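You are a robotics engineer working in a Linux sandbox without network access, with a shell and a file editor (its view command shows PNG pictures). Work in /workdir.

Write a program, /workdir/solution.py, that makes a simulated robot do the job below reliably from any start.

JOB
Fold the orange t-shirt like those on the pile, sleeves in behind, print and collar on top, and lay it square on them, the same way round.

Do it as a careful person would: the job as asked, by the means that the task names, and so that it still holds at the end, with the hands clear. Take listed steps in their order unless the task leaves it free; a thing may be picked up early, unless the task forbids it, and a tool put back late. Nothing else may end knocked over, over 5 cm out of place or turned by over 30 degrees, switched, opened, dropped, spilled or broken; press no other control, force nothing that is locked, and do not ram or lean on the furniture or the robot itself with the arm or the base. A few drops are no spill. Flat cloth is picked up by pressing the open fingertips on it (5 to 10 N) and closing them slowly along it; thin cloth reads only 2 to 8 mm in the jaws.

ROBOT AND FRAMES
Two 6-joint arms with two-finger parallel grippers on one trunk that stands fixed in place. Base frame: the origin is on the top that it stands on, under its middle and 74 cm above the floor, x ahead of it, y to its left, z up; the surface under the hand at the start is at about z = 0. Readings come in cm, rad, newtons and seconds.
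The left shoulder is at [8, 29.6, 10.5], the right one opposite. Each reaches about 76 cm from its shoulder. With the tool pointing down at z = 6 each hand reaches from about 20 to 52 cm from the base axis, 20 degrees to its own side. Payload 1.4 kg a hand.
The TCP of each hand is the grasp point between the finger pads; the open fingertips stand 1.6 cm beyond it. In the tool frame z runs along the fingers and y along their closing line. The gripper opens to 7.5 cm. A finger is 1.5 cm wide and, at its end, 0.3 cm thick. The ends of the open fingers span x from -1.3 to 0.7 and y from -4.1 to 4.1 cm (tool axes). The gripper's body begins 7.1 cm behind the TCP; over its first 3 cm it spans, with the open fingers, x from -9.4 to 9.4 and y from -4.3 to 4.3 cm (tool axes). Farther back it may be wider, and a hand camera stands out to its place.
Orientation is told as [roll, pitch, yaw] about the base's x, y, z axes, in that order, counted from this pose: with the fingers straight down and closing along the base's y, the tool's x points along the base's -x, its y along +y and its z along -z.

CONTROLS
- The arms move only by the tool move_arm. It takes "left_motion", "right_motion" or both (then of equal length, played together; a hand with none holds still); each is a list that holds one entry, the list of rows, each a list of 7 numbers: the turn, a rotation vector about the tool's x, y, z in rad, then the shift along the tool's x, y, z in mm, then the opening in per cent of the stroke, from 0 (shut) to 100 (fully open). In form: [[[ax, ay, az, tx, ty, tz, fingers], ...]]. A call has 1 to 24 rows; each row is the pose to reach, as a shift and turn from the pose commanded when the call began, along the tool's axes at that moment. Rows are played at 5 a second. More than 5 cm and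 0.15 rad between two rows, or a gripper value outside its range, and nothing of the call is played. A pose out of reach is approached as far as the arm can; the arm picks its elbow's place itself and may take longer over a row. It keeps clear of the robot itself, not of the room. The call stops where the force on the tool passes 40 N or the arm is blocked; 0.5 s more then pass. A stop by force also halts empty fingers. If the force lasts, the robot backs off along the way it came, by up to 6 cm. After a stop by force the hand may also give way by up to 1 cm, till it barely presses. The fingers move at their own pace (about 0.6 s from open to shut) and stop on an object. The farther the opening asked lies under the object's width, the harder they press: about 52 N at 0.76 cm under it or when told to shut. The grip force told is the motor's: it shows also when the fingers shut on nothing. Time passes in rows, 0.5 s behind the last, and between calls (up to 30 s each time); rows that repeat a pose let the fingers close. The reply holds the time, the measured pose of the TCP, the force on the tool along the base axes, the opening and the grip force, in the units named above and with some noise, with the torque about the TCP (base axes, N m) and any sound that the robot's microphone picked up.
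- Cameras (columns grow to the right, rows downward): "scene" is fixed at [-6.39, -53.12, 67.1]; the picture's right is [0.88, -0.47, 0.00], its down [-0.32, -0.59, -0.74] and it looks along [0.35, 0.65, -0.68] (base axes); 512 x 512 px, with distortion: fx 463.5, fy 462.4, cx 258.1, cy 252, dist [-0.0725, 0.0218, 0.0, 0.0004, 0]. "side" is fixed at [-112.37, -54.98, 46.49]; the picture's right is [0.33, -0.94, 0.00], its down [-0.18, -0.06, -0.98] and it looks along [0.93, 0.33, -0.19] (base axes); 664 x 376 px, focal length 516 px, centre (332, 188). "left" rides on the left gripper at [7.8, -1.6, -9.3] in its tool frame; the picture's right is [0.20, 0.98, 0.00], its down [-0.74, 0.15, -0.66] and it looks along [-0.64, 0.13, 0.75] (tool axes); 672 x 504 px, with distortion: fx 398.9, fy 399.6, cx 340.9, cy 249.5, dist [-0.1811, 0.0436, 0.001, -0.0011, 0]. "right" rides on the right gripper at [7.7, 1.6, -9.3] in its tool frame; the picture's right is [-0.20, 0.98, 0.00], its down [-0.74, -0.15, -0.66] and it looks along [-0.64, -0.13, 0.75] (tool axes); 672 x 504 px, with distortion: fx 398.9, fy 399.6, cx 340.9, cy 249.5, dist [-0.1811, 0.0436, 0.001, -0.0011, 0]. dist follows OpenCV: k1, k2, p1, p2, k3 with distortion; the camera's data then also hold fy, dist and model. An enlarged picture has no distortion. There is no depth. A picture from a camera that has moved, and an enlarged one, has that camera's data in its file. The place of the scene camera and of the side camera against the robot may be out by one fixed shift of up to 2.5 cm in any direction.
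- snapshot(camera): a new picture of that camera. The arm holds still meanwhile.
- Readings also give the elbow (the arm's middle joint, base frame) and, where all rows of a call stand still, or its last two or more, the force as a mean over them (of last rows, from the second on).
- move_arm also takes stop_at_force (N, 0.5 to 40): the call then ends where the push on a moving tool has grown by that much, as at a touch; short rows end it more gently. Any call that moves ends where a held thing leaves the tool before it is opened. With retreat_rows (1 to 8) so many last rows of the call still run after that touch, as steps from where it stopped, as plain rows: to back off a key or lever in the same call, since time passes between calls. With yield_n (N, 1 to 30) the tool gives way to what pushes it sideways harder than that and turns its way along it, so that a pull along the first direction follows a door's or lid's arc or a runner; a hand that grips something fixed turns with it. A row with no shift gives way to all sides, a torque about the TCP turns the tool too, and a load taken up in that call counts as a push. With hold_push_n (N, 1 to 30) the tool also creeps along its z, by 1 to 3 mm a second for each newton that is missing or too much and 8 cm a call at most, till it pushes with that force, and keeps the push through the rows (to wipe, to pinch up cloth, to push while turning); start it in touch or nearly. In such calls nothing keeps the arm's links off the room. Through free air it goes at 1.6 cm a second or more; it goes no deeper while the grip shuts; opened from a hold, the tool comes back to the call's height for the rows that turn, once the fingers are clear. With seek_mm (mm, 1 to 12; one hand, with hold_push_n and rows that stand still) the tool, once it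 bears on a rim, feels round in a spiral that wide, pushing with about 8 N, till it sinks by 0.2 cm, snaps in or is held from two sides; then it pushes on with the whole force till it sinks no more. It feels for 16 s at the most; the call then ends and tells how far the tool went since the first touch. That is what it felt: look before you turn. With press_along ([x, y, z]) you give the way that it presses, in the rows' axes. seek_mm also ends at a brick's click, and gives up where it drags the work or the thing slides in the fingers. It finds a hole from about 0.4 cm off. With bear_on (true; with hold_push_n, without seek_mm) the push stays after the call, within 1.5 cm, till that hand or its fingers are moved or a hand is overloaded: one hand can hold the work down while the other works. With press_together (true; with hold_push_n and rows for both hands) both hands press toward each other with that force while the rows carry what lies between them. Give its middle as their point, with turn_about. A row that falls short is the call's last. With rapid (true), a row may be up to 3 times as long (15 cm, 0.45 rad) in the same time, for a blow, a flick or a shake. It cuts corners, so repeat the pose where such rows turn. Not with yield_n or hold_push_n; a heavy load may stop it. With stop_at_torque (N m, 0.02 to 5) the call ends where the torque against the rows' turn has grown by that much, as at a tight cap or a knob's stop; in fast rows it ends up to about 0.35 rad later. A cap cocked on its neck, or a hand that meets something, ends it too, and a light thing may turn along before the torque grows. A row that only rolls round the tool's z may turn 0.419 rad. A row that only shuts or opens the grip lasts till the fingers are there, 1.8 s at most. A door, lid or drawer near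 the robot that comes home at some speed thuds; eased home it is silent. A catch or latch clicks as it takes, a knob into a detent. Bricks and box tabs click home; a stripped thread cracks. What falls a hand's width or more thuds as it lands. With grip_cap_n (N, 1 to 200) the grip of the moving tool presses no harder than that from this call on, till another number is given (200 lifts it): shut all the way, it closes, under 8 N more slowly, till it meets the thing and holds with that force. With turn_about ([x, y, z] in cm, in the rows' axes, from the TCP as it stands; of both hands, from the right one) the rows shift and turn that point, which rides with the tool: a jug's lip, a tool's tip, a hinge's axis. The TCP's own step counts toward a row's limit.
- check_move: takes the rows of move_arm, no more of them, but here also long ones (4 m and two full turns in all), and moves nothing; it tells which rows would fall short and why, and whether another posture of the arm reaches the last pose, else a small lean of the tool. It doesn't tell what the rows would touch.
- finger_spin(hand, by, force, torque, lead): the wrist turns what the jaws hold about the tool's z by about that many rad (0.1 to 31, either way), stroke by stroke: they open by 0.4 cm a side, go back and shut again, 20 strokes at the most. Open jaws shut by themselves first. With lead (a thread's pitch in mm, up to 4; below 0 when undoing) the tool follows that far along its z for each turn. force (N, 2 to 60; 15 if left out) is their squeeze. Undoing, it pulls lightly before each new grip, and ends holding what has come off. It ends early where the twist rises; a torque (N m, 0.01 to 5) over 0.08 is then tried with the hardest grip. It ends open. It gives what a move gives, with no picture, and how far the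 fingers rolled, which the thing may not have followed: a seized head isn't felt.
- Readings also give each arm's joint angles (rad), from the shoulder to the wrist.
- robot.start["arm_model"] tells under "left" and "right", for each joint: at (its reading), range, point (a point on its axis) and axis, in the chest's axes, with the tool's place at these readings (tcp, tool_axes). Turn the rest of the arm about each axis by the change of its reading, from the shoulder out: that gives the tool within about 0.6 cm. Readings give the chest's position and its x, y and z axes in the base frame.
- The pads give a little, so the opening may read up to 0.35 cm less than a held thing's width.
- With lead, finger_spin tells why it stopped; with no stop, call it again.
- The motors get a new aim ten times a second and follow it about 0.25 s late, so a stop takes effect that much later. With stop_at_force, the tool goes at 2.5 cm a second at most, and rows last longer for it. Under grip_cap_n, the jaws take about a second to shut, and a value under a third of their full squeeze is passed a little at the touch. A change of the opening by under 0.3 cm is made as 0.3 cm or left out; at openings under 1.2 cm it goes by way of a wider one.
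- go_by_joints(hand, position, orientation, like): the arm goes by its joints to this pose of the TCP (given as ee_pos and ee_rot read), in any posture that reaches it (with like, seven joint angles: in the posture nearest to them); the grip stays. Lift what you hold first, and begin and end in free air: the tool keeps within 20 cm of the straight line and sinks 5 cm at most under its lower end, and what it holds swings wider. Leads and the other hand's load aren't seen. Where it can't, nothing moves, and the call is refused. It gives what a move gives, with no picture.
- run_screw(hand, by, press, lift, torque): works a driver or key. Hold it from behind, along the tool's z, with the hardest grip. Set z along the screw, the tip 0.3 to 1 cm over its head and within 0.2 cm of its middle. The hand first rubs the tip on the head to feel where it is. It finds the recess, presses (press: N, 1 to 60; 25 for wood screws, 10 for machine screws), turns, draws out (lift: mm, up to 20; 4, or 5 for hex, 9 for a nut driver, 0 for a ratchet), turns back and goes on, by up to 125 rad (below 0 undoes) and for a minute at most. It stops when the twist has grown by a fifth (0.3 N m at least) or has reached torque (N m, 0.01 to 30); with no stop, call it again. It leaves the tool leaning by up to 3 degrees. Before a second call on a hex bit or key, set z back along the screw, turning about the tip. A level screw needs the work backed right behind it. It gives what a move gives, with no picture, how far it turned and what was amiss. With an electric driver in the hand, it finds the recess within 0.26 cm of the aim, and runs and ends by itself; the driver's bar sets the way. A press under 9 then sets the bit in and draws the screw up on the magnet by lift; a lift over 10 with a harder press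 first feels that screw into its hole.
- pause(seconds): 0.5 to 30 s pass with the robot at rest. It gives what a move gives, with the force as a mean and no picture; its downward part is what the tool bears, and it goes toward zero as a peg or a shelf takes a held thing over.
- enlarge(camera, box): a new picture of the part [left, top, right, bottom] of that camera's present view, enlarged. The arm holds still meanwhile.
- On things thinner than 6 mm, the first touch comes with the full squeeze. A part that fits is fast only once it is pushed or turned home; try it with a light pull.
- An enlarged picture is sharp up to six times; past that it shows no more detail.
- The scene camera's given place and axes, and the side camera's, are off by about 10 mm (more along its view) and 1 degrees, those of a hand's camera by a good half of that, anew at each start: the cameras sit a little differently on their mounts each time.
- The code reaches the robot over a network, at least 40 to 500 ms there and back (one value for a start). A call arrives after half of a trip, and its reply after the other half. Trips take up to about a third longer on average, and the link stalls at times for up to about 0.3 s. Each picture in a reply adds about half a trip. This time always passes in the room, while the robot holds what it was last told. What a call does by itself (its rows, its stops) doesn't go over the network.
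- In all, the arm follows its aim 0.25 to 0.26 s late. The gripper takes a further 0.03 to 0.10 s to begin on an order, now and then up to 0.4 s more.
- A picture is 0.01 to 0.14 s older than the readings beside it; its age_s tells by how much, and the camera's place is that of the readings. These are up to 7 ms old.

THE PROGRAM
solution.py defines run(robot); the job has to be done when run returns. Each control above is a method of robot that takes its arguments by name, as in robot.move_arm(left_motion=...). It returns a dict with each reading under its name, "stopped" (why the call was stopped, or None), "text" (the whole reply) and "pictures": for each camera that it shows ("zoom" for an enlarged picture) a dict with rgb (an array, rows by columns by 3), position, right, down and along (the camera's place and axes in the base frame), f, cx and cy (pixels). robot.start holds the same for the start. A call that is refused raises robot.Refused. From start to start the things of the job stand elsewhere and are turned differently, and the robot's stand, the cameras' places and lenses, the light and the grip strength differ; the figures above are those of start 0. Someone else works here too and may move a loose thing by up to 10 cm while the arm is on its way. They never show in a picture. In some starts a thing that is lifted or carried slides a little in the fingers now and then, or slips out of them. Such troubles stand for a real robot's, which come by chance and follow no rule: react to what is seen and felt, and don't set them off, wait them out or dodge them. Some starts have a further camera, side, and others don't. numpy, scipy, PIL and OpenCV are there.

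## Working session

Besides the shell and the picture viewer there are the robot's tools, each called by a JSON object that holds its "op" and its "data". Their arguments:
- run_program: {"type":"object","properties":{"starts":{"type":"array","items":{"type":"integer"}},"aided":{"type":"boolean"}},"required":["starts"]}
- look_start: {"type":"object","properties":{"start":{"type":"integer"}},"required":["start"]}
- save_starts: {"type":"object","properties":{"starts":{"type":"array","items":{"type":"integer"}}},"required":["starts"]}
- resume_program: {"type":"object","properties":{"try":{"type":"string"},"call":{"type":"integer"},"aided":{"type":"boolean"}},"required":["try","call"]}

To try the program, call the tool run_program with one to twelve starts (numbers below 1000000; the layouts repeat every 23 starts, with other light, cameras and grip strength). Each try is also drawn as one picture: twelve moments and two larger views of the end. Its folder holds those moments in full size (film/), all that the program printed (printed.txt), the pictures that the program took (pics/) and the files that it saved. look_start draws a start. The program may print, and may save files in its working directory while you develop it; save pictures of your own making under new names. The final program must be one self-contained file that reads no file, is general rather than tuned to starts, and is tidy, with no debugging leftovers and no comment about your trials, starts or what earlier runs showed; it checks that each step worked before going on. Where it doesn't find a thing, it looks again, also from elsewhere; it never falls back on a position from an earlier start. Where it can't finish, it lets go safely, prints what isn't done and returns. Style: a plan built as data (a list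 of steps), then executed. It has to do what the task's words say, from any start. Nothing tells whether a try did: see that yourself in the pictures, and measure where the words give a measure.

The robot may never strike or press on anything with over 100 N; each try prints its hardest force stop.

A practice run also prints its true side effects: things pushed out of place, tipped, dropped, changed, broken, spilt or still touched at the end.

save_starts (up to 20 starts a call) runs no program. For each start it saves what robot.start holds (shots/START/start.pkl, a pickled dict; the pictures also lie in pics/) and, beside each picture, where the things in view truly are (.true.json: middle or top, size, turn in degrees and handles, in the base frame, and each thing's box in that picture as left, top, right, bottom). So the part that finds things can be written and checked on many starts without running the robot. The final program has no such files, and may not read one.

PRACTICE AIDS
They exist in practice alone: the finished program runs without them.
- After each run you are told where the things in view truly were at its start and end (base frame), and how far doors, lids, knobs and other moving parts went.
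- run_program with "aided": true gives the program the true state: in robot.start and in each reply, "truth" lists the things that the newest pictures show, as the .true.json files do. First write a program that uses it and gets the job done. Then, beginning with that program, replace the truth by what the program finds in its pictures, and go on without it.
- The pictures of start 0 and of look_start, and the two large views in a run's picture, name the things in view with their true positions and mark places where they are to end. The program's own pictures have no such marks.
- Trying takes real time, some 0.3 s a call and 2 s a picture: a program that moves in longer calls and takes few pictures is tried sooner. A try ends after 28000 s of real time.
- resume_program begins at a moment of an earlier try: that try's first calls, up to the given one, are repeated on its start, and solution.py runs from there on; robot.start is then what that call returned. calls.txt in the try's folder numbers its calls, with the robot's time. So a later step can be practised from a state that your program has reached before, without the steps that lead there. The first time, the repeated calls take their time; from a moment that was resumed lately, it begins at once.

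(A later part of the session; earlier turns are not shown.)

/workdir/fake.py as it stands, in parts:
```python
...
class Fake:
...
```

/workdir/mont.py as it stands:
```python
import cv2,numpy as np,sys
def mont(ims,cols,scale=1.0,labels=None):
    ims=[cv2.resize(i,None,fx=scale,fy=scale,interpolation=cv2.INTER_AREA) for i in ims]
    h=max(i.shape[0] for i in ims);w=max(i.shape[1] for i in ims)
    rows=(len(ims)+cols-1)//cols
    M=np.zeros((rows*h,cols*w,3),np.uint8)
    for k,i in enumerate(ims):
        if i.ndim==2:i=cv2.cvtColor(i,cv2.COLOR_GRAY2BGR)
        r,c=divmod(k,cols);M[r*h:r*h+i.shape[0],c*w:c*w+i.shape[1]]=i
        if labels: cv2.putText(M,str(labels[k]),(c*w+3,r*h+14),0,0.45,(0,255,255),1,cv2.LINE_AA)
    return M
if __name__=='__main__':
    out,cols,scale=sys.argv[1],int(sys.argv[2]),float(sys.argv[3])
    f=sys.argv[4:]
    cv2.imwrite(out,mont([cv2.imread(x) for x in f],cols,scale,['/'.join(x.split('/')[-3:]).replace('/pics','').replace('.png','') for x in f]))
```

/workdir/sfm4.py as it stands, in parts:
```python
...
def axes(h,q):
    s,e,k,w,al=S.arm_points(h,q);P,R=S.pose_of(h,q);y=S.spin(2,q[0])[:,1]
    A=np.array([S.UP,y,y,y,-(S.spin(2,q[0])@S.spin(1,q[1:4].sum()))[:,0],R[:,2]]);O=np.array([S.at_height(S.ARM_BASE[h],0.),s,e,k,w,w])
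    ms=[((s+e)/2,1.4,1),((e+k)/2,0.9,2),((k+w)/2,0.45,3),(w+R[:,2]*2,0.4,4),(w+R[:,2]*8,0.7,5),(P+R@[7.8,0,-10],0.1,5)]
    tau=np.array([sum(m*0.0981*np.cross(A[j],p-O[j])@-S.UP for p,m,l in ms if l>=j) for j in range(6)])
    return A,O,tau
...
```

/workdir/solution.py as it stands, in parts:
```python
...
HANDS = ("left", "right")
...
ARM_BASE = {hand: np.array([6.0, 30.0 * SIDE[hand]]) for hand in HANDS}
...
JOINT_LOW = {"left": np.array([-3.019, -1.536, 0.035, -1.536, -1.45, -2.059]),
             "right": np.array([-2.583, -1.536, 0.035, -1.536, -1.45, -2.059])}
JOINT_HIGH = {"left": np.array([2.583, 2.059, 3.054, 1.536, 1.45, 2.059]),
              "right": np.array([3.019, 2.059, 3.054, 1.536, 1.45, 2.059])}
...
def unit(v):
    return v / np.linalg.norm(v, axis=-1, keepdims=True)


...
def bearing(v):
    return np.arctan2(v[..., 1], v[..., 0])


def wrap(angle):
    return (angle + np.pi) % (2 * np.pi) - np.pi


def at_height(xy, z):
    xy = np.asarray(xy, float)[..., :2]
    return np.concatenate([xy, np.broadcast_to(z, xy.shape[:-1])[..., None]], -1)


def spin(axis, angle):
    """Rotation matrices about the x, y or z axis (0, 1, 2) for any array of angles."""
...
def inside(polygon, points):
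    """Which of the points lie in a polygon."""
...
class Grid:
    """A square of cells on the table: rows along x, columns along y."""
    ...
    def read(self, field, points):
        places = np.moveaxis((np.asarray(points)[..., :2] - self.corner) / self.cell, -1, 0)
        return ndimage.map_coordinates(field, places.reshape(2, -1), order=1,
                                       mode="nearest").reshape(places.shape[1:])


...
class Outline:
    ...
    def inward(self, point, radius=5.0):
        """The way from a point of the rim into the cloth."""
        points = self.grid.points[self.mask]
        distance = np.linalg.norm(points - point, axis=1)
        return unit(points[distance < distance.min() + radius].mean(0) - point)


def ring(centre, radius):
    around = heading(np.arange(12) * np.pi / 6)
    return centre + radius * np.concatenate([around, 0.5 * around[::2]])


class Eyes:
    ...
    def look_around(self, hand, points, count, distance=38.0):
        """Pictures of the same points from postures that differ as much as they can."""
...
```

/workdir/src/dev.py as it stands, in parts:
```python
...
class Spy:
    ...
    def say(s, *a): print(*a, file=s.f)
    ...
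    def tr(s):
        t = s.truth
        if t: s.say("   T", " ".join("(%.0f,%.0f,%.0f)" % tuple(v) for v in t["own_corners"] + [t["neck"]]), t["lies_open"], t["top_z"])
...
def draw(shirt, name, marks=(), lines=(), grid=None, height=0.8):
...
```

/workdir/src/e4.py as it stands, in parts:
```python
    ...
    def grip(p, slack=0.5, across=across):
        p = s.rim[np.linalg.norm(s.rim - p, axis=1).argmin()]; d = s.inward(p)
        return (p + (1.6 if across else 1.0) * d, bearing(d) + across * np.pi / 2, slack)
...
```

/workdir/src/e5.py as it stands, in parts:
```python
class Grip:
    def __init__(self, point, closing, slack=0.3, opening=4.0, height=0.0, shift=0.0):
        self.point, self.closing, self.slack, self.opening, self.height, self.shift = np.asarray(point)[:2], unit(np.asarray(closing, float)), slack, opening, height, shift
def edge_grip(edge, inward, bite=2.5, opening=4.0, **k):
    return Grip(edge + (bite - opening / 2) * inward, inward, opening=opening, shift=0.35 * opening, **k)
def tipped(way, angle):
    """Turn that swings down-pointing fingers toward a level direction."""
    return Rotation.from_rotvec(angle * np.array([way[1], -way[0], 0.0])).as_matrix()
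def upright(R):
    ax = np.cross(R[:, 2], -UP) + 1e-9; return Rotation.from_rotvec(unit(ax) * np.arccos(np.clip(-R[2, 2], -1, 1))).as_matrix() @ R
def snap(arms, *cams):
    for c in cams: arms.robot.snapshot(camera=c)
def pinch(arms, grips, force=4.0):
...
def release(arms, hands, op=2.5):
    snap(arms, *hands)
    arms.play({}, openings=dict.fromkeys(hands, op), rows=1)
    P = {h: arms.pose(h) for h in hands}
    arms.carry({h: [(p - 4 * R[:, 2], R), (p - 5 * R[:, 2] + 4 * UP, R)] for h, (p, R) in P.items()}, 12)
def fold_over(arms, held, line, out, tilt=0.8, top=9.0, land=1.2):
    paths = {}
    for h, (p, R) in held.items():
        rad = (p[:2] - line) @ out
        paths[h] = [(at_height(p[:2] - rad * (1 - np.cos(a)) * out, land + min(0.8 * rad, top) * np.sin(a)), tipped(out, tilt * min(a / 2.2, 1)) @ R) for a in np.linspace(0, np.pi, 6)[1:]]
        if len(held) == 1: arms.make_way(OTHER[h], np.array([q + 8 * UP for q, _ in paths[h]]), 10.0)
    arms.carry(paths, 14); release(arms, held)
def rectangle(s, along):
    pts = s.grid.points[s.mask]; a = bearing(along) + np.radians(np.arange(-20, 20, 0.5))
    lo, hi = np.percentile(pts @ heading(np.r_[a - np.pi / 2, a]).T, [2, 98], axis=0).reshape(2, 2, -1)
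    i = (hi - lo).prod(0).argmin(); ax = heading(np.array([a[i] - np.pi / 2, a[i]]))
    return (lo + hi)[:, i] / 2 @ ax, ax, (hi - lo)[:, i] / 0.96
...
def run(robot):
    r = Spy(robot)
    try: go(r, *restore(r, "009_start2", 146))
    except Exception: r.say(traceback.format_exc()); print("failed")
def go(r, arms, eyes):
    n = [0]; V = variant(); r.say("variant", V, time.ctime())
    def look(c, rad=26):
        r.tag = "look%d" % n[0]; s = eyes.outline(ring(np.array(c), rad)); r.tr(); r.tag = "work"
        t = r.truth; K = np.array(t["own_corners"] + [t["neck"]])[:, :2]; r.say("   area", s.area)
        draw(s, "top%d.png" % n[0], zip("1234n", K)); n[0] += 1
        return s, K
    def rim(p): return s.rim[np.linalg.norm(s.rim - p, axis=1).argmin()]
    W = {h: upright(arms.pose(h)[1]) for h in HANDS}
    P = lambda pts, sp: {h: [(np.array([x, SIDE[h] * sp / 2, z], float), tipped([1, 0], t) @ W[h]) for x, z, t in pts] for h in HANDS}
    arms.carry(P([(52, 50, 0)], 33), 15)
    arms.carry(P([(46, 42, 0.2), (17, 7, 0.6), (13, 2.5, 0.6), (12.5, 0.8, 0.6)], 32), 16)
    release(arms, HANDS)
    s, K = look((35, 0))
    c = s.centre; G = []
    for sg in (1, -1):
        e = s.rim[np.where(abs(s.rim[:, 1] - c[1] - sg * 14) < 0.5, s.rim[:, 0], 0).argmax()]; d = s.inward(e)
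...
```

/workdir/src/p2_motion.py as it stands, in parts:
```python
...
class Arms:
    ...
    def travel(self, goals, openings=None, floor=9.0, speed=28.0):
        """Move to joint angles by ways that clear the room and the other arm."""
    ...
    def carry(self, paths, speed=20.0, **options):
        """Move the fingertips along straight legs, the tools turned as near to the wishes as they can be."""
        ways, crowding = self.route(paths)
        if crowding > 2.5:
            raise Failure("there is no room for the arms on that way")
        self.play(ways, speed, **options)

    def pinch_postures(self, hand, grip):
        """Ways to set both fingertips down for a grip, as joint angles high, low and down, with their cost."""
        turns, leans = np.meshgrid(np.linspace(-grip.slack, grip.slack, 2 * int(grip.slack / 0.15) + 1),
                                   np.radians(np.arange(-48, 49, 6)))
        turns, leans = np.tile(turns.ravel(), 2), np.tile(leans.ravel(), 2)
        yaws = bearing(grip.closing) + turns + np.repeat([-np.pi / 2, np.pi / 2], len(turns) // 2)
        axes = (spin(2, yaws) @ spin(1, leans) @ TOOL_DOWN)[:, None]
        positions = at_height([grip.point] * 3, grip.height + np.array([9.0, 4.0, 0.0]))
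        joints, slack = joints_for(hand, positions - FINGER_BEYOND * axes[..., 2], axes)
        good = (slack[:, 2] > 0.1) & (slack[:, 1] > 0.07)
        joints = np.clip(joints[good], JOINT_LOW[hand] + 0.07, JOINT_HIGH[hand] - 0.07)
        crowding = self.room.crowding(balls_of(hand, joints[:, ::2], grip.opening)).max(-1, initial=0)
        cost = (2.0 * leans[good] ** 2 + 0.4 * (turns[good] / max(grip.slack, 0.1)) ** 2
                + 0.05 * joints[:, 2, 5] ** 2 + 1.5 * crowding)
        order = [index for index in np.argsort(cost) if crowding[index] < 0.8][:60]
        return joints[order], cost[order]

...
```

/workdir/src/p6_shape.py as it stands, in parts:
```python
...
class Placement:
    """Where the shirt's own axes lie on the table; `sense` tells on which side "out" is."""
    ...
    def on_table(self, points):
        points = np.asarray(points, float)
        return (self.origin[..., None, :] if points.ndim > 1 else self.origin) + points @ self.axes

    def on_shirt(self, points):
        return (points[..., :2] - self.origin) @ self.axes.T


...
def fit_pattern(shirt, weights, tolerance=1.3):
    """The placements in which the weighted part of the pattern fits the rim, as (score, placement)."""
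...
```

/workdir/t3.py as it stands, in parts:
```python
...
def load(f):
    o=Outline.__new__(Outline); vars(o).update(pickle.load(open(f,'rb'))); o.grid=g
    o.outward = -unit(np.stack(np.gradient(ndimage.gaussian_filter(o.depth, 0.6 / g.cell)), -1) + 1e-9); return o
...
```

View /workdir/v/a.png

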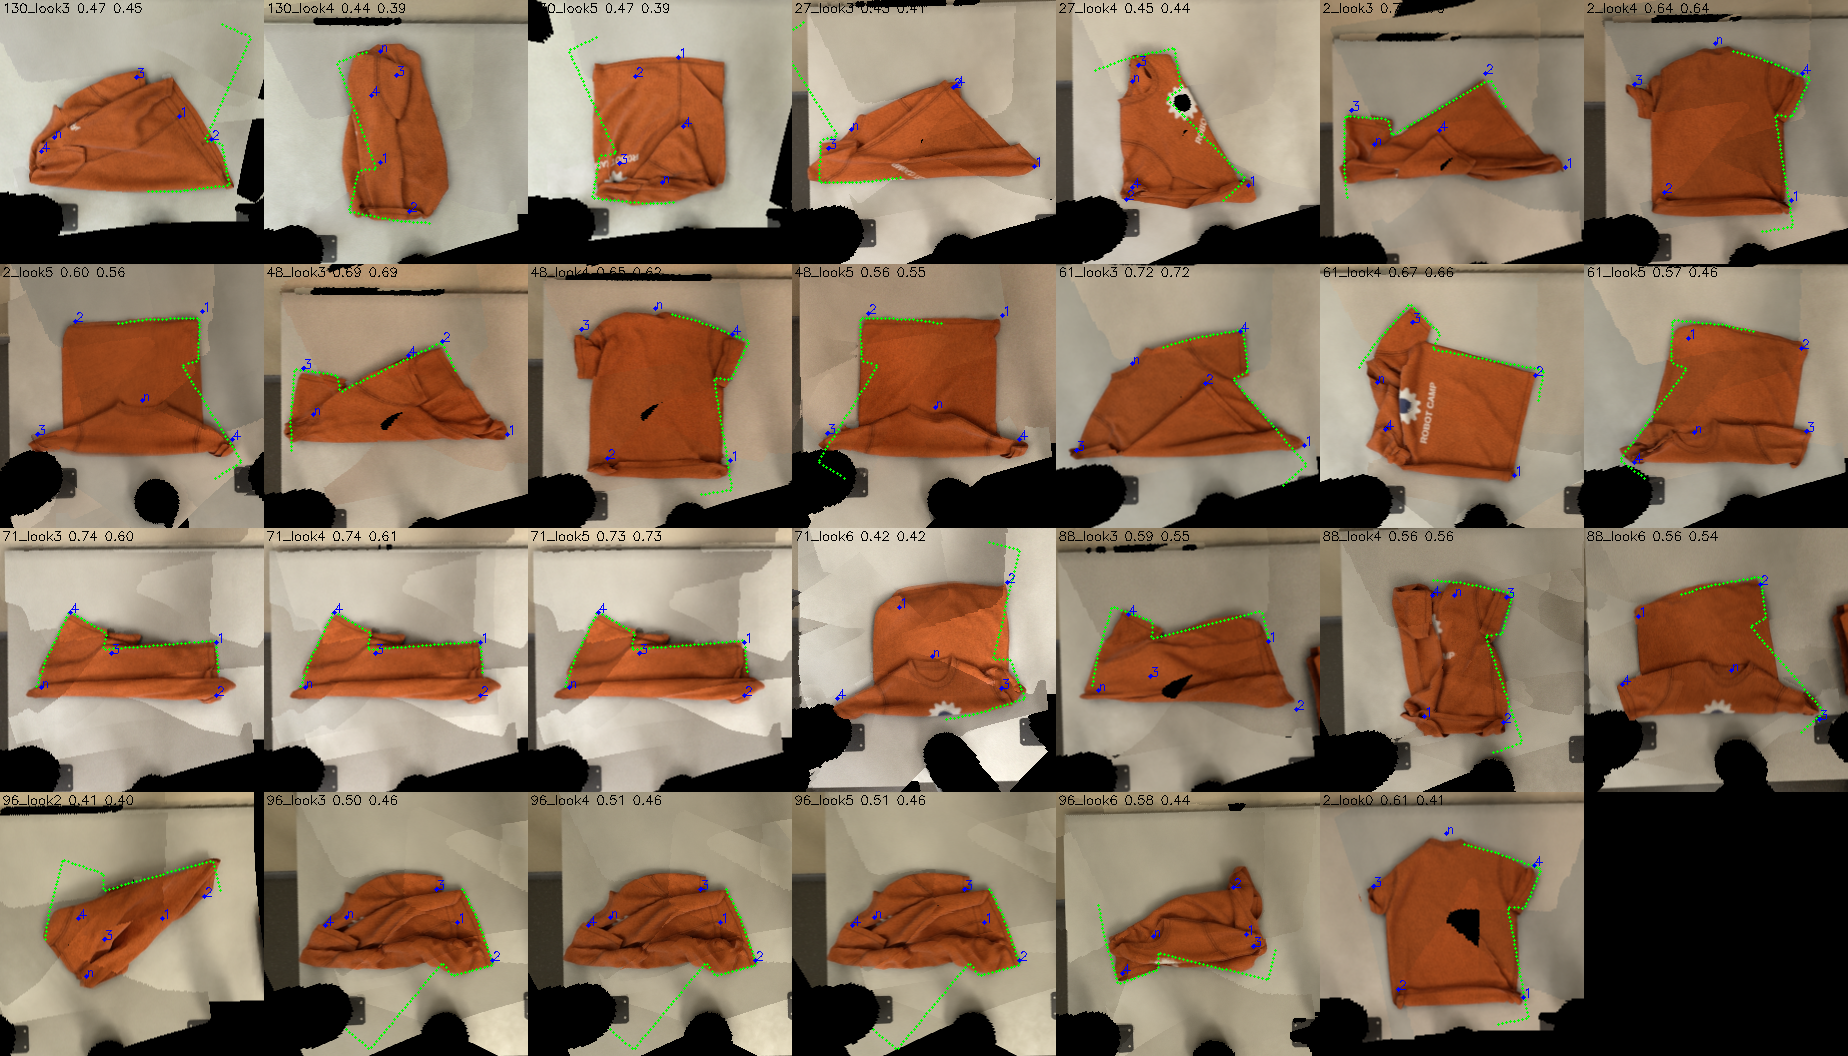

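```bash
cd /workdir && python3 - <<'E'
p='src/p2_motion.py'; s=open(p).read()
s=s.replace('''        order = [index for index in np.argsort(cost) if crowding''','''        if grip.goal is not None:
            roll = joints[:, 2, 5] + bearing(grip.goal - ARM_BASE[hand]) - joints[:, 2, 0] - grip.turn
            cost += 2.0 * np.maximum(np.abs(wrap(roll)) - 1.4, 0) ** 2
        order = [index for index in np.argsort(cost) if crowding''')
open(p,'w').write(s)
p='src/e5.py'; s=open(p).read()
s=s.replace("height=0.0, shift=0.0):\n","height=0.0, shift=0.0, goal=None, turn=0.0):\n        self.goal, self.turn = goal, turn\n")
s=s.replace('restore(r, "009_start2", 146)','restore(r, "009_start2", 131)')
s=s[:s.index("    W = {h: upright(arms.pose")]+'''    s, K = look((38, 5))
    a, b = rim(K[1]), rim(K[2])
    pl = Placement((27, -22), np.pi / 2, -1); out = pl.axes[0]
    turn = wrap(bearing(pl.on_table(SLEEVE_END) - pl.on_table(HEM_CORNER)) - bearing(b - a)); line = unit(b - a)
    G = [edge_grip(p, unit(s.inward(p) + V * l), 3.0, goal=pl.on_table(q), turn=turn) for p, l, q in ((a, line, HEM_CORNER), (b, -line, SLEEVE_END))]
    held = pinch(arms, G)
    at = {"right": np.array([15.0, 1.5]), "left": np.array([24.5, 35.0])}
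    def P(stages, pull=0.0): return {h: [(at_height(pl.on_table([c + d + (q[0] - c) * np.cos(np.radians(f)), q[1] + pull * np.sign(q[1] - 20)]), z + (q[0] - c) * np.sin(np.radians(f))), tipped(out, t) @ spin(2, turn) @ held[h][1]) for c, f, d, z, t in stages] for h, q in at.items()}
    arms.carry(P([(-5, 90, -14, 0, 0), (-27, 90, 6, 5, 0)]), 22)
    arms.carry(P([(-27, 90, 6, 5, 0)], 1.5)); r.tr(); snap(arms, "scene", "side")
    arms.carry(P([(-27, 90, -1, 2, 0), (-22, 86, 0, 0, 0), (-10, 78, 0, 0, -0.2), (2, 58, 0, 0.5, -0.5), (10.8, 55, 0, 0.8, -0.3)], 0.7), 15); r.tr(); snap(arms, "scene")
    arms.carry(P([(10.8, 95, 0, 0.3, 0), (10.8, 140, 0, 0.3, 0.5), (10.8, 180, 0, 1.5, 0.7)], 0.3), 15)
    release(arms, HANDS)
    s, K = look((35, 0))
    w = 1.0 * (PATTERN[:, 0] > -9); sc, pl = fit_pattern(s, w)[0]; r.say("fit", sc, pl.origin, pl.collar, pl.sense); out, along = pl.axes
    draw(s, "top1.png", zip("1234n", K), [pl.on_table(PATTERN)])
    a, b = (s.rim[((s.rim - p) @ d - 0.3 * np.linalg.norm(s.rim - p, axis=1)).argmax()] for p, d in ((pl.on_table(HEM_CORNER), unit(out - along)), (pl.on_table(SLEEVE_END), unit(out + 0.3 * along))))
    G = [edge_grip(a + 1.2 * along, -out, 2.2), edge_grip(b, s.inward(b), 3.5)]
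    for g in ([G] if V == 0 else [G[1:], G[:1]]):
        fold_over(arms, pinch(arms, g), pl.on_table([10.8, 0]), out)
        s, K = look((30, 0))
    c, ax, size = rectangle(s, along); r.say("rect", c, np.degrees(bearing(ax[1])), size)
    e = 1 if V == 0 else -1
    ends = [rim(c + k * size[1] / 2 * ax[1]) for k in (e, -e)]
    held = pinch(arms, [edge_grip(ends[0], -e * ax[1], 2.5)])
    fold_over(arms, held, np.mean(ends, 0) + e * 0.7 * ax[1], e * ax[1], top=12, land=2.0)
    s, K = look(c - e * 11 * ax[1], 16)
    c, ax, size = rectangle(s, along); r.say("rect", c, np.degrees(bearing(ax[1])), size)
    pile = arms.room.pile; cd = pile.axes[1]; inward = e * ax[1]
    turn = wrap(bearing(-e * cd) - bearing(inward)); goal = pile.centre + 8.5 * cd
    g = edge_grip(rim(c - size[1] / 2 * inward), inward, 4.5, 6.5, goal=goal, turn=turn, slack=0.1); g.shift = 1.0
    arms.share_out = lambda G: (0, {"right": G[0]})
    (p, R), = pinch(arms, [g]).values()
    arms.travel({"left": np.array([1.0, -0.7, 1.9, 1.3, 0, 0.])})
    arms.carry({"right": [(p + at_height(6 * inward, 13), R), (p + at_height(16 * inward, 21), R), (p + at_height(17 * inward, 31), R)]}, 14); r.tr(); snap(arms, "scene", "right")
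    R = spin(2, turn) @ R
    arms.carry({"right": [(at_height(goal - 17 * cd, 31), R)]}, 14); r.tr(); snap(arms, "scene", "right")
    arms.carry({"right": [(at_height(goal - d * cd, z + pile.top), tipped(-cd, t) @ R) for d, z, t in ((18, 20, 0), (13, 15, 0.2), (3, 6, 0.6), (0, 1.5, 0.7))]}, 10)
    release(arms, ["right"], 4.0)
    s.views = eyes.look_around("right", ring(pile.centre, 15.0), 2, 40.0); r.tr(); snap(arms, "scene")
    draw(s, "top9.png", grid=Grid(pile.centre, 20, 0.1), height=5.5)
'''
open(p,'w').write(s)
E
cat src/p[1-9]*.py src/dev.py src/e5.py > solution.py
cat > dry.py <<'E'
import fake,solution as S,numpy as np,os,time,lg,sys,copy,pickle
rb=fake.Fake(2)
L=lg.load('/workdir/runs/'+sys.argv[1]); pics=rb.start['pictures']; rb.start=dict(L[int(sys.argv[2])][2]); rb.start['pictures']=pics
o=pickle.load(open('/workdir/cache/009_start2_look3.pkl','rb')); rb.start['truth']=[o['truth']]; rb.st=copy.copy(rb.start)
res=S.restore
def restore(*a):
    arms,eyes=res(*a); rb.c=dict(arms.command); return arms,eyes
S.restore=restore
n=[0]; V=int(sys.argv[3])
def cm(views,grid,h):
    q=S.Placement((27,-22),np.pi/2,-1).on_shirt(grid.points); m=S.inside(S.PATTERN,q)&(q[...,0]<10.5); st=m&(q[...,0]>-10.5)
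    M=[o['mask'],m]+[st]*(1+V)+[st&((q[...,1]>23)==V)]; n[0]+=1
    return 1.0*M[n[0]-1],np.ones(m.shape,bool)
S.cloth_map=cm
t=time.time();S.run(rb);print(time.time()-t)
E
rm -rf /tmp/var/*; cd /tmp/dry; for i in 0 1; do rm -f log.pkl; START=2 python3 /workdir/dry.py 009_start2 131 $i; grep -v "snap\|paus\|look\|^   T\|area\|\^\^" dev.txt | sed 's/[Fe]([^)]*)//g; s/work move real=[0-9]*//'| cut -c1-170; done; rm -rf /tmp/var/*
```

```text
!!!! unreachable right 8 [42.42277933 -1.96833556 30.30549266] (array([ 0.54573158,  0.58230303,  0.418053  ,  1.43760411,  0.36662053,
       -0.22245525]), np.float64(-0.02415495529249234))
!!!! unreachable right 9 [45.48089992 -1.30315204 25.75368138] (array([ 0.5485198 ,  0.71611114,  0.36160355,  1.43760411,  0.33823753,
       -0.40033158]), np.float64(-0.03259111459160546))
!!!! unreachable right 10 [48.34233904 -1.36261549 20.89958671] (array([ 0.53421978,  0.84710012,  0.31205547,  1.43760411,  0.32344762,
       -0.55486433]), np.float64(-0.03739070920656917))
!!!! unreachable right 11 [50.59094337 -1.63062622 15.81768543] (array([ 0.51809369,  0.97520373,  0.26765802,  1.43760411,  0.31978569,
       -0.6916519 ]), np.float64(-0.03961199043933894))
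!!!! unreachable right 12 [52.18784688 -2.03580822 10.60018481] (array([ 0.49977659,  1.08817983,  0.25248575,  1.42462836,  0.33295618,
       -0.81495648]), np.float64(-0.03991953690711558))
failed
5.788066148757935
variant 0 Thu Dec 24 05:35:05 2026
#5  t=190.8 L13(40.6,32.0,8.4)   w4.0 R13(51.0,-0.9,8.7)   w4.0 
#6  t=191.7 L2(41.2,32.0,3.3)   w4.0 R2(50.5,-1.2,3.8)   w4.0 
#7  t=192.4 L1(41.2,31.2,4.8)   w4.0 R1(49.4,-0.2,4.6)   w4.0 
#8  t=193.7 L4(40.6,30.7,-1.0)   w4.0 R4(48.2,-1.4,-2.6)   w4.0 
#11  t=195.6 L7(39.4,29.9,-0.8)   w0.3 R7(46.9,-1.1,-2.6)   w0.3 
#12  t=196.5 L2(40.2,30.9,3.2)   w0.3 R2(48.2,0.3,2.7)   w0.3 
#15  t=200.2 L16(47.4,13.4,57.7)   w0.3 R16(47.6,-20.6,48.0)   w0.3 
#16  t=200.9 L1(47.4,14.9,57.0)   w0.3 R1(47.9,-22.1,47.1)   w0.3 
#19  t=206.2 L24(7.5,13.6,12.0)   w0.3 R24(13.3,-20.9,4.1)   w0.3 
#21  t=208.7 L10(29.7,13.0,1.5)   w0.3 R10(20.8,-20.1,1.6)   w0.3 
#24  t=209.4 L1(29.7,13.0,1.5)   w2.5 R1(20.8,-20.1,1.6)   w2.5 
#25  t=210.7 L4(30.3,12.7,11.6)   w2.5 R4(21.8,-20.4,11.0)   w2.5 
fit 0.9569992288003735 [ 26.88537272 -21.9995147 ] 1.5700250713621207 1.0
#30  t=216.5 L13(52.2,13.1,10.1)   w4.0 R13(42.7,-20.2,9.2)   w4.0 
#31  t=217.4 L2(51.6,13.3,4.2)   w4.0 R2(42.6,-20.3,3.5)   w4.0 
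#32  t=218.1 L1(51.9,13.6,3.9)   w4.0 R1(42.8,-20.4,4.3)   w4.0 
#33  t=219.4 L4(50.2,14.6,-1.9)   w4.0 R4(42.1,-20.1,-1.1)   w4.0 
#36  t=221.3 L7(48.8,14.2,-1.8)   w0.3 R7(40.5,-19.6,-0.9)   w0.3 
#37  t=222.2 L2(50.7,12.8,3.4)   w0.3 R2(41.7,-20.4,3.2)   w0.3 
#40  t=225.3 L13(25.3,13.4,1.5)   w0.3 R13(33.8,-20.5,1.1)   w0.3 
#43  t=226.0 L1(25.3,13.4,1.5)   w2.5 R1(33.8,-20.5,1.1)   w2.5 
#44  t=227.3 L4(22.9,13.6,10.9)   w2.5 R4(31.1,-20.3,10.4)   w2.5 
rect [27.10553164  1.19713954] 90.4558103187754 [20.89926835 46.32261883]
#49  t=232.5 L7(26.5,24.8,9.1)   w4.0 
#50  t=233.4 L2(27.2,24.6,4.0)   w4.0 
#51  t=234.1 L1(26.9,23.1,4.0)   w4.0 
#52  t=235.2 L3(26.9,23.3,-0.4)   w4.0 
#54  t=237.1 L7(27.4,21.6,-0.4)   w0.3 
#55  t=237.8 L1(27.3,21.3,3.1)   w0.3 
#57  t=242.1 L19(26.5,-19.9,3.1)   w0.3 
#59  t=242.8 L1(26.5,-19.9,3.1)   w2.5 
#60  t=244.1 L4(26.2,-17.8,12.6)   w2.5 
rect [ 27.09696884 -10.44483584] 90.9558103187754 [20.88679127 23.10564351]
#65  t=247.7 L8(26.4,16.0,23.9)   w7.5 
#66  t=249.6 R7(27.2,-20.7,9.0)   w6.5 
#67  t=250.5 R2(27.2,-20.7,4.0)   w6.5 
#68  t=251.6 R3(27.2,-20.9,-0.5)   w6.5 
#70  t=253.5 R7(27.7,-19.6,-0.5)   w0.3 
#71  t=254.2 R1(27.6,-19.1,3.1)   w0.3 
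#73  t=256.1 L7(15.0,44.0,21.9)   w7.5 
#74  t=259.2 R13(25.9,-2.8,32.4)   w0.3 
Traceback (most recent call last):
  File "/workdir/solution.py", line 1223, in run
    try: go(r, *restor)
  File "/workdir/solution.py", line 1269, in go
  File "/workdir/solution.py", line 451, in carry
    raise Failur
solution.Failure: there is no room for the arms on that way

failed
6.211337327957153
variant 1 Thu Dec 24 05:35:11 2026
#5  t=190.6 L12(41.0,32.0,8.4)   w4.0 R12(51.3,-0.6,8.9)   w4.0 
#6  t=191.5 L2(41.6,32.0,3.2)   w4.0 R2(50.8,-0.9,3.8)   w4.0 
#7  t=192.2 L1(41.7,30.7,4.9)   w4.0 R1(49.6,0.6,4.6)   w4.0 
#8  t=193.5 L4(41.4,30.4,-0.9)   w4.0 R4(47.9,-0.7,-2.7)   w4.0 
#11  t=195.4 L7(41.0,28.6,-0.7)   w0.3 R7(46.6,-0.1,-3.3)   w0.3 
#12  t=196.3 L2(41.4,29.0,3.2)   w0.3 R2(48.8,1.6,2.8)   w0.3 
#15  t=199.6 L14(47.1,12.7,57.2)   w0.3 R14(47.9,-20.0,47.0)   w0.3 
#16  t=200.3 L1(47.1,14.2,57.1)   w0.3 R1(48.0,-22.0,47.0)   w0.3 
#19  t=205.6 L24(8.8,13.0,14.1)   w0.3 R24(14.5,-20.5,6.0)   w0.3 
#20  t=206.3 L1(7.4,13.3,12.1)   w0.3 R1(13.1,-20.7,4.1)   w0.3 
#22  t=208.8 L10(30.4,12.2,2.0)   w0.3 R10(21.0,-20.1,1.5)   w0.3 
#25  t=209.5 L1(30.4,12.2,2.0)   w2.5 R1(21.0,-20.1,1.5)   w2.5 
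#26  t=210.8 L4(31.3,12.6,11.6)   w2.5 R4(22.5,-20.1,10.7)   w2.5 
fit 0.9569992288003735 [ 26.88537272 -21.9995147 ] 1.5700250713621207 1.0
#31  t=216.6 L14(52.2,12.7,10.1)   w4.0 
#32  t=217.5 L2(51.5,12.8,4.1)   w4.0 
#33  t=218.2 L1(51.9,13.9,3.9)   w4.0 
#34  t=219.5 L4(50.2,14.9,-1.9)   w4.0 
#36  t=221.4 L7(48.7,14.1,-1.8)   w0.3 
#37  t=222.3 L2(50.6,12.7,3.4)   w0.3 
#39  t=225.4 L13(25.2,13.3,1.4)   w0.3 
#41  t=226.1 L1(25.2,13.3,1.4)   w2.5 
#42  t=227.4 L4(22.6,12.9,10.7)   w2.5 
#47  t=233.2 R12(42.7,-20.1,9.2)   w4.0 
#48  t=234.1 R2(42.6,-20.2,3.4)   w4.0 
#49  t=234.8 R1(42.9,-20.8,4.4)   w4.0 
#50  t=236.1 R4(42.2,-20.3,-1.0)   w4.0 
#52  t=238.0 R7(40.5,-19.7,-0.9)   w0.3 
#53  t=238.7 R1(41.7,-20.4,3.2)   w0.3 
#55  t=240.4 R6(33.8,-20.5,1.1)   w0.3 
#57  t=241.1 R1(33.8,-20.5,1.1)   w2.5 
#58  t=242.4 R4(31.1,-20.2,10.4)   w2.5 
rect [27.10553164  1.19713954] 90.4558103187754 [20.89926835 46.32261883]
#63  t=247.8 R8(26.7,-21.7,9.1)   w4.0 
#64  t=248.7 R2(27.2,-21.5,4.0)   w4.0 
#65  t=249.8 R3(27.3,-21.6,-0.5)   w4.0 
#67  t=251.7 R7(28.0,-19.8,-0.3)   w0.3 
#68  t=252.4 R1(27.6,-19.5,3.1)   w0.3 
#70  t=255.3 L12(14.3,53.3,23.9)   w7.5 
#71  t=259.6 R19(26.8,21.2,2.1)   w0.3 
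#73  t=260.3 R1(26.8,21.2,2.1)   w2.5 
#74  t=261.6 R4(25.4,20.1,12.3)   w2.5 
rect [27.11207433 12.7747539 ] 90.9558103187754 [20.90477346 23.26980144]
Traceback (most recent call last):
  File "/workdir/solution.py", line 1223, in run
    try: go(r, *restor)
  File "/workdir/solution.py", line 1265, in go
    (p, R), = pinch(arms, [g]).values()
  File "/workdir/solution.py", line 1186, in pinch
    if not ways: raise Failur
solution.Failure: no way to pinch
```

```bash
cd /workdir && python3 - <<'E'
p='src/p2_motion.py'; s=open(p).read()
s=s.replace('''        positions = at_height([grip.point] * 3, grip.height + np.array([9.0, 4.0, 0.0]))''','''        positions = at_height([grip.point] * 2, grip.height + np.array([4.0, 0.0]))''')
s=s.replace('''        good = (slack[:, 2] > 0.1) & (slack[:, 1] > 0.07)
        joints = np.clip(joints[good], JOINT_LOW[hand] + 0.07, JOINT_HIGH[hand] - 0.07)''','''        good = slack.min(1) > 0.07
        joints = np.clip([[2.2, -1.2], [1, 0], [0, 1]] @ joints[good], JOINT_LOW[hand] + 0.07, JOINT_HIGH[hand] - 0.07)''')
open(p,'w').write(s)
p='src/e5.py'; s=open(p).read()
s=s.replace("inward = e * ax[1]\n    turn = wrap(bearing(-e * cd) - bearing(inward)); goal = pile.centre + 8.5 * cd","inward = -e * ax[1]\n    turn = wrap(bearing(e * cd) - bearing(inward)); cd = -cd; goal = pile.centre + 8.5 * cd")
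s=s.replace('''arms.carry({"right": [(at_height(goal - 17 * cd, 31), R)]}, 14)''','''arms.carry({"right": [(np.array([38, -28, 32.]), spin(2, -turn / 2) @ R), (at_height(goal - 17 * cd, 31), R)]}, 18)''')
open(p,'w').write(s)
E
cat src/p[1-9]*.py src/dev.py src/e5.py > solution.py
rm -rf /tmp/var/*; cd /tmp/dry; for i in 0 1; do rm -f log.pkl; START=2 python3 /workdir/dry.py 009_start2 131 $i; grep -v "snap\|paus\|look\|^   T\|area\|\^\^" dev.txt | sed 's/ [Fe]([^)]*)//g; s/work move real=[0-9]*//'| cut -c1-170 | tail -9; done; rm -rf /tmp/var/*
```

```text
6.860608100891113
#73  t=257.9 L4(15.0,44.0,21.9) w7.5 
#74  t=261.2 R14(26.8,-18.9,31.9) w0.3 
#77  t=266.5 R24(37.9,-27.8,33.0) w0.3 
#78  t=269.0 R10(31.2,-55.1,32.1) w0.3 
#81  t=272.9 R17(15.1,-49.8,5.5) w0.3 
#83  t=273.6 R1(15.1,-49.8,5.5) w4.0 
#84  t=274.9 R4(14.0,-49.4,15.4) w4.0 
#85  t=276.2 R4(27.1,-50.7,32.3) w7.5 
#88  t=280.5 R19(24.7,-43.5,27.7) w7.5 
7.764126539230347
#85  t=272.6 L3(15.3,44.5,22.2) w7.5 
#86  t=275.7 R13(26.9,20.2,33.1) w0.3 
#89  t=281.0 R24(31.7,-18.2,29.5) w0.3 
#90  t=285.3 R19(31.2,-55.2,32.1) w0.3 
#93  t=289.2 R17(14.9,-49.7,5.5) w0.3 
#95  t=289.9 R1(14.9,-49.7,5.5) w4.0 
#96  t=291.2 R4(14.0,-49.5,15.5) w4.0 
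#97  t=292.5 R4(27.1,-50.7,32.3) w7.5 
#100  t=296.8 R19(24.7,-43.5,27.7) w7.5 
```

```bash
cd /workdir && sed -i 's/turn=turn, slack=0.1)/turn=turn, slack=0.3)/; s/pile = arms.room.pile; cd = pile.axes\[1\]/pile = arms.room.pile; cd = heading(pile.collar - 0.35)/' src/e5.py && cat src/p[1-9]*.py src/dev.py src/e5.py > solution.py
rm -rf /tmp/var/*; cd /tmp/dry; for i in 0 1; do rm -f log.pkl; START=2 python3 /workdir/dry.py 009_start2 131 $i; grep -v "snap\|paus\|look\|^   T\|area\|\^\^" dev.txt | sed 's/ [Fe]([^)]*)//g; s/work move real=[0-9]*//'| cut -c1-170 | tail -8 | head -4; done; rm -rf /tmp/var/*
```

```text
6.574626207351685
#74  t=261.2 R14(26.8,-18.9,31.9) w0.3 
#77  t=266.5 R24(38.3,-28.3,33.2) w0.3 
#78  t=269.0 R10(29.8,-57.7,32.2) w0.3 
#81  t=272.9 R17(16.9,-47.1,6.1) w0.3 
7.207905530929565
#86  t=275.7 R13(26.9,20.2,33.1) w0.3 
#89  t=281.0 R24(33.9,-25.2,30.1) w0.3 
#90  t=285.5 R20(29.8,-57.7,32.2) w0.3 
#93  t=289.4 R17(16.9,-47.1,6.1) w0.3 
```

{"op": "resume_program", "data": {"try": "009_start2", "call": 131, "aided": true}}

```text
start 2: the program ran to its end; ended at 327 s after 95 calls; force stops 0; side effects: none; picture: runs/011_start2/film.png
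truly, at the start (base frame, cm): orange t-shirt middle [19.9, -1.0, 2.6], its own corners (two of the hem, then the upper outer ends) [[15.3, 0.6, 0.2], [20.7, -2.3, 2.7], [10.2, 7.0, 0.2], [17.8, -9.5, 0.1]], the middle of its top edge [27.0, 9.5, 0.3], 20% lying open; folded orange t-shirt middle [23.3, -51.9, 3.1], turned -107.0 degrees; folded orange t-shirt middle [23.2, -51.6, 1.0], turned -109.0 degrees
truly, at the end (base frame, cm): orange t-shirt middle [24.2, -51.3, 6.7], its own corners (two of the hem, then the upper outer ends) [[36.9, -52.2, 3.1], [30.5, -53.2, 4.3], [28.6, -48.4, 9.1], [19.0, -47.0, 5.1]], the middle of its top edge [32.9, -57.4, 8.2], 19% lying open; folded orange t-shirt middle [23.3, -51.9, 3.1], turned -107.0 degrees; folded orange t-shirt middle [23.2, -51.6, 1.0], turned -109.0 degrees
```

{"op": "resume_program", "data": {"try": "009_start2", "call": 131, "aided": true}}

```text
start 2: the program ran to its end; ended at 276 s after 64 calls; force stops 0; side effects: none; picture: runs/012_start2/film.png
truly, at the start (base frame, cm): orange t-shirt middle [19.9, -1.0, 2.6], its own corners (two of the hem, then the upper outer ends) [[15.3, 0.6, 0.2], [20.7, -2.3, 2.7], [10.2, 7.0, 0.2], [17.8, -9.5, 0.1]], the middle of its top edge [27.0, 9.5, 0.3], 20% lying open; folded orange t-shirt middle [23.3, -51.9, 3.1], turned -107.0 degrees; folded orange t-shirt middle [23.2, -51.6, 1.0], turned -109.0 degrees
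truly, at the end (base frame, cm): orange t-shirt middle [27.9, 0.1, 0.7], its own corners (two of the hem, then the upper outer ends) [[36.2, -27.2, 0.8], [23.2, -21.9, 0.6], [32.4, 13.6, 1.3], [27.5, 8.6, 3.2]], the middle of its top edge [29.4, 21.4, 0.2], 54% lying open; folded orange t-shirt middle [23.2, -51.6, 1.0], turned -109.0 degrees; folded orange t-shirt middle [23.3, -51.9, 3.1], turned -107.0 degrees
failed
```

```bash
cd /workdir; for d in 011 012; do grep -E "variant|fit|rect|Failure|   T" runs/${d}_start2/dev.txt | cut -c1-120; grep "real=" runs/${d}_start2/dev.txt | tail -1 | cut -c1-150; done; python3 mont.py v/a.png 4 1.1 runs/011_start2/top[1239].png runs/012_start2/top[123].png; ls runs/011_start2/pics/*.png | sed 's/.*\///' | tr '\n' ' '
```

```text
variant 0 Thu Dec 24 05:40:59 2026
   T (29,-21,1) (53,-1,0) (44,32,1) (38,10,1) (35,26,0) 0.47 3.7
   T (51,-26,17) (48,-23,49) (49,14,55) (47,7,4) (55,17,30) 0.13 56.8
   T (43,-24,0) (15,-21,4) (9,14,12) (48,6,0) (28,22,0) 0.82 13.4
   T (43,-24,0) (22,-20,1) (33,14,2) (48,6,0) (28,22,0) 0.7 3.7
fit 0.6191003570742465 [ 25.9491032  -24.05891483] 1.5765740278602978 1.0
   T (33,-24,0) (23,-20,1) (34,13,2) (29,4,2) (29,22,0) 0.52 4.0
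rect [27.01434667 -0.75999503] 89.83103788633574 [20.9183627  45.85988954]
   T (33,-24,0) (23,-21,1) (32,-12,2) (29,-2,1) (29,-20,1) 0.32 6.2
rect [ 26.87090392 -12.01399545] 89.83103788633574 [22.69418054 25.49424333]
   T (33,-21,4) (30,-15,5) (31,-24,22) (29,-19,31) (27,-25,13) 0.1 33.1
   T (36,-50,4) (30,-53,4) (37,-58,21) (31,-58,29) (36,-65,13) 0.13 32.0
   T (37,-52,3) (30,-53,4) (29,-48,9) (19,-47,5) (33,-57,8) 0.19 11.3
#95 work snap real=360 
variant 1 Thu Dec 24 05:47:40 2026
   T (29,-21,1) (53,-1,0) (44,32,1) (38,10,1) (35,26,0) 0.47 3.7
   T (48,-24,13) (49,-22,47) (49,13,54) (46,3,5) (53,14,28) 0.11 56.1
   T (43,-26,2) (16,-20,4) (9,13,13) (54,7,0) (29,21,0) 0.85 13.7
   T (43,-26,2) (23,-22,1) (32,13,2) (54,7,0) (29,21,0) 0.73 3.2
fit 0.7944804055608006 [ 24.61642229 -24.72054773] 1.4878331174944799 1.0
   T (36,-27,1) (23,-22,1) (32,14,1) (28,9,3) (29,21,0) 0.54 3.7
    if min(arms.width(h) for h in grips) < 0.08: raise Failure("empty")
<run_path>.Failure: empty
#64 work snap real=250 
162_left.png 163_right.png 169_right.png 170_left.png 173_right.png 174_left.png 178_scene.png 179_side.png 181_scene.png 183_left.png 184_right.png 189_left.png 191_right.png 194_left.png 195_right.png 201_right.png 202_left.png 205_right.png 206_left.png 208_right.png 209_left.png 215_left.png 216_right.png 221_left.png 224_left.png 227_left.png 232_left.png 233_right.png 239_right.png 242_right.png 245_scene.png 246_right.png 249_scene.png 250_right.png 252_right.png 257_right.png 261_right.png 262_scene.png 
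```

View /workdir/v/a.png

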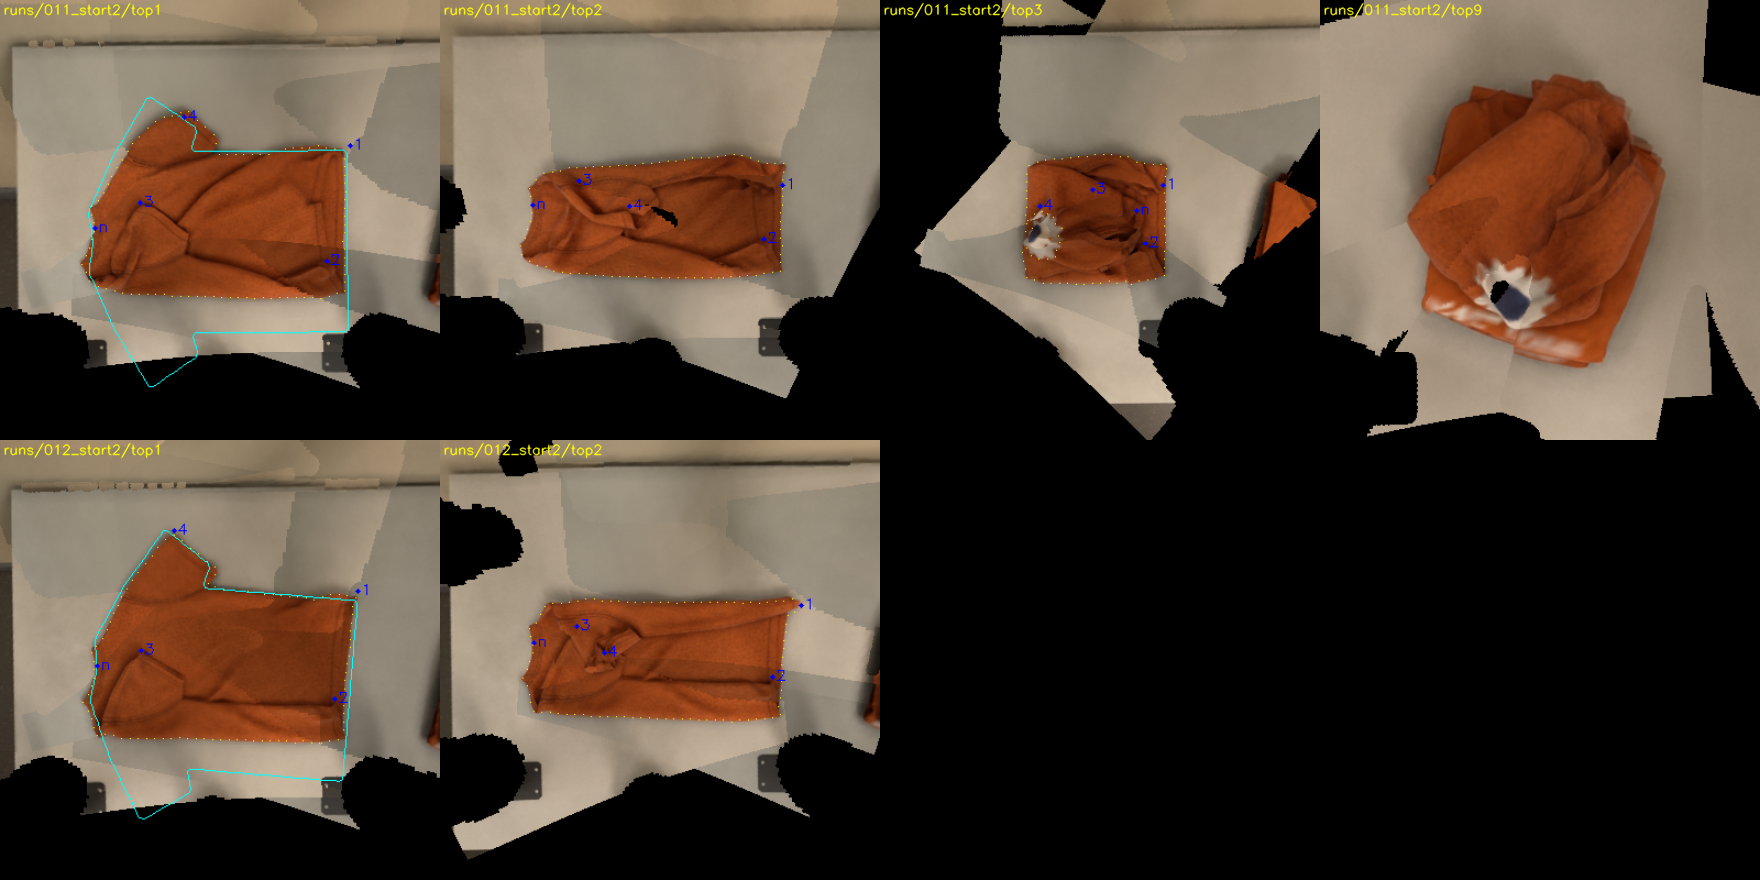

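```bash
cd /workdir
P=runs/011_start2/pics; python3 mont.py v/a.png 4 0.7 $P/224_left.png $P/227_left.png $P/233_right.png $P/239_right.png $P/242_right.png $P/245_scene.png $P/246_right.png $P/249_scene.png $P/252_right.png $P/257_right.png $P/262_scene.png $P/216_right.png; grep -v snap runs/011_start2/dev.txt | tail -22 | cut -c1-130
```

```text
   area 533.625
rect [ 26.87090392 -12.01399545] 89.83103788633574 [22.69418054 25.49424333]
#69 work move real=214 t=282.0 L9(31.5,35.0,23.9) e(0.4,-0.1,0.0) F(1.8,-0.1,3.7) w7.51 
#70 work move real=216 t=286.8 R20(26.6,-0.7,9.0) e(-0.1,0.5,0.2) F(-3.4,-5.7,-3.4) w6.59 
#71 work move real=218 t=288.0 R2(26.8,-0.4,4.0) e(-0.2,0.1,-0.0) F(0.0,0.3,2.0) w6.59 
#72 work move real=224 t=289.5 R4(26.9,-0.1,0.7) e(0.6,1.0,1.7) F(-0.6,1.0,11.9) w6.59 
#74 work move real=239 t=292.1 R7(27.3,-0.7,0.7) e(1.2,1.6,2.0) F(-0.2,4.0,12.0) w0.78 
#75 work move real=245 t=293.0 R1(27.6,-0.8,1.7) e(0.6,0.6,-0.3) F(-1.7,0.0,-2.4) w0.74 
#77 work move real=255 t=295.2 L4(15.4,45.4,22.4) e(0.0,0.7,0.4) F(-0.3,0.0,3.5) w7.51 
#78 work move real=271 t=298.6 R13(26.9,-18.3,31.0) e(-0.0,0.2,0.0) F(3.0,-1.9,-4.9) w0.7 
   T (33,-21,4) (30,-15,5) (31,-24,22) (29,-19,31) (27,-25,13) 0.1 33.1
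#81 work move real=303 t=305.0 R24(38.1,-27.9,31.6) e(0.1,0.1,-0.4) F(-3.4,0.3,-7.0) w0.67 
#82 work move real=317 t=307.7 R10(30.1,-57.6,30.4) e(0.1,-0.3,-0.6) F(-2.2,3.4,-7.5) w0.67 
   T (36,-50,4) (30,-53,4) (37,-58,21) (31,-58,29) (36,-65,13) 0.13 32.0
#85 work move real=341 t=312.8 R17(17.0,-47.6,6.0) e(0.5,-0.7,0.5) F(1.9,-3.9,3.2) w0.67 
#87 work move real=349 t=314.3 R1(17.0,-47.5,5.8) e(0.5,-0.5,0.3) F(-0.2,-2.6,2.5) w4.03 
#88 work move real=354 t=315.9 R4(14.9,-46.8,14.3) e(0.3,-1.0,0.3) F(3.9,-0.1,-3.0) w4.03 
#89 work move real=355 t=317.8 R4(14.7,-55.4,19.8) e(0.0,-0.3,-0.2) F(2.4,2.0,-2.6) w7.51 
#90 work paus real=355 t=319.2 
#92 work move real=358 t=324.6 R21(26.0,-43.3,27.7) e(0.6,0.2,0.1) F(2.1,-0.4,3.6) w7.51 
#93 work paus real=359 t=325.9 
   T (37,-52,3) (30,-53,4) (29,-48,9) (19,-47,5) (33,-57,8) 0.19 11.3
```

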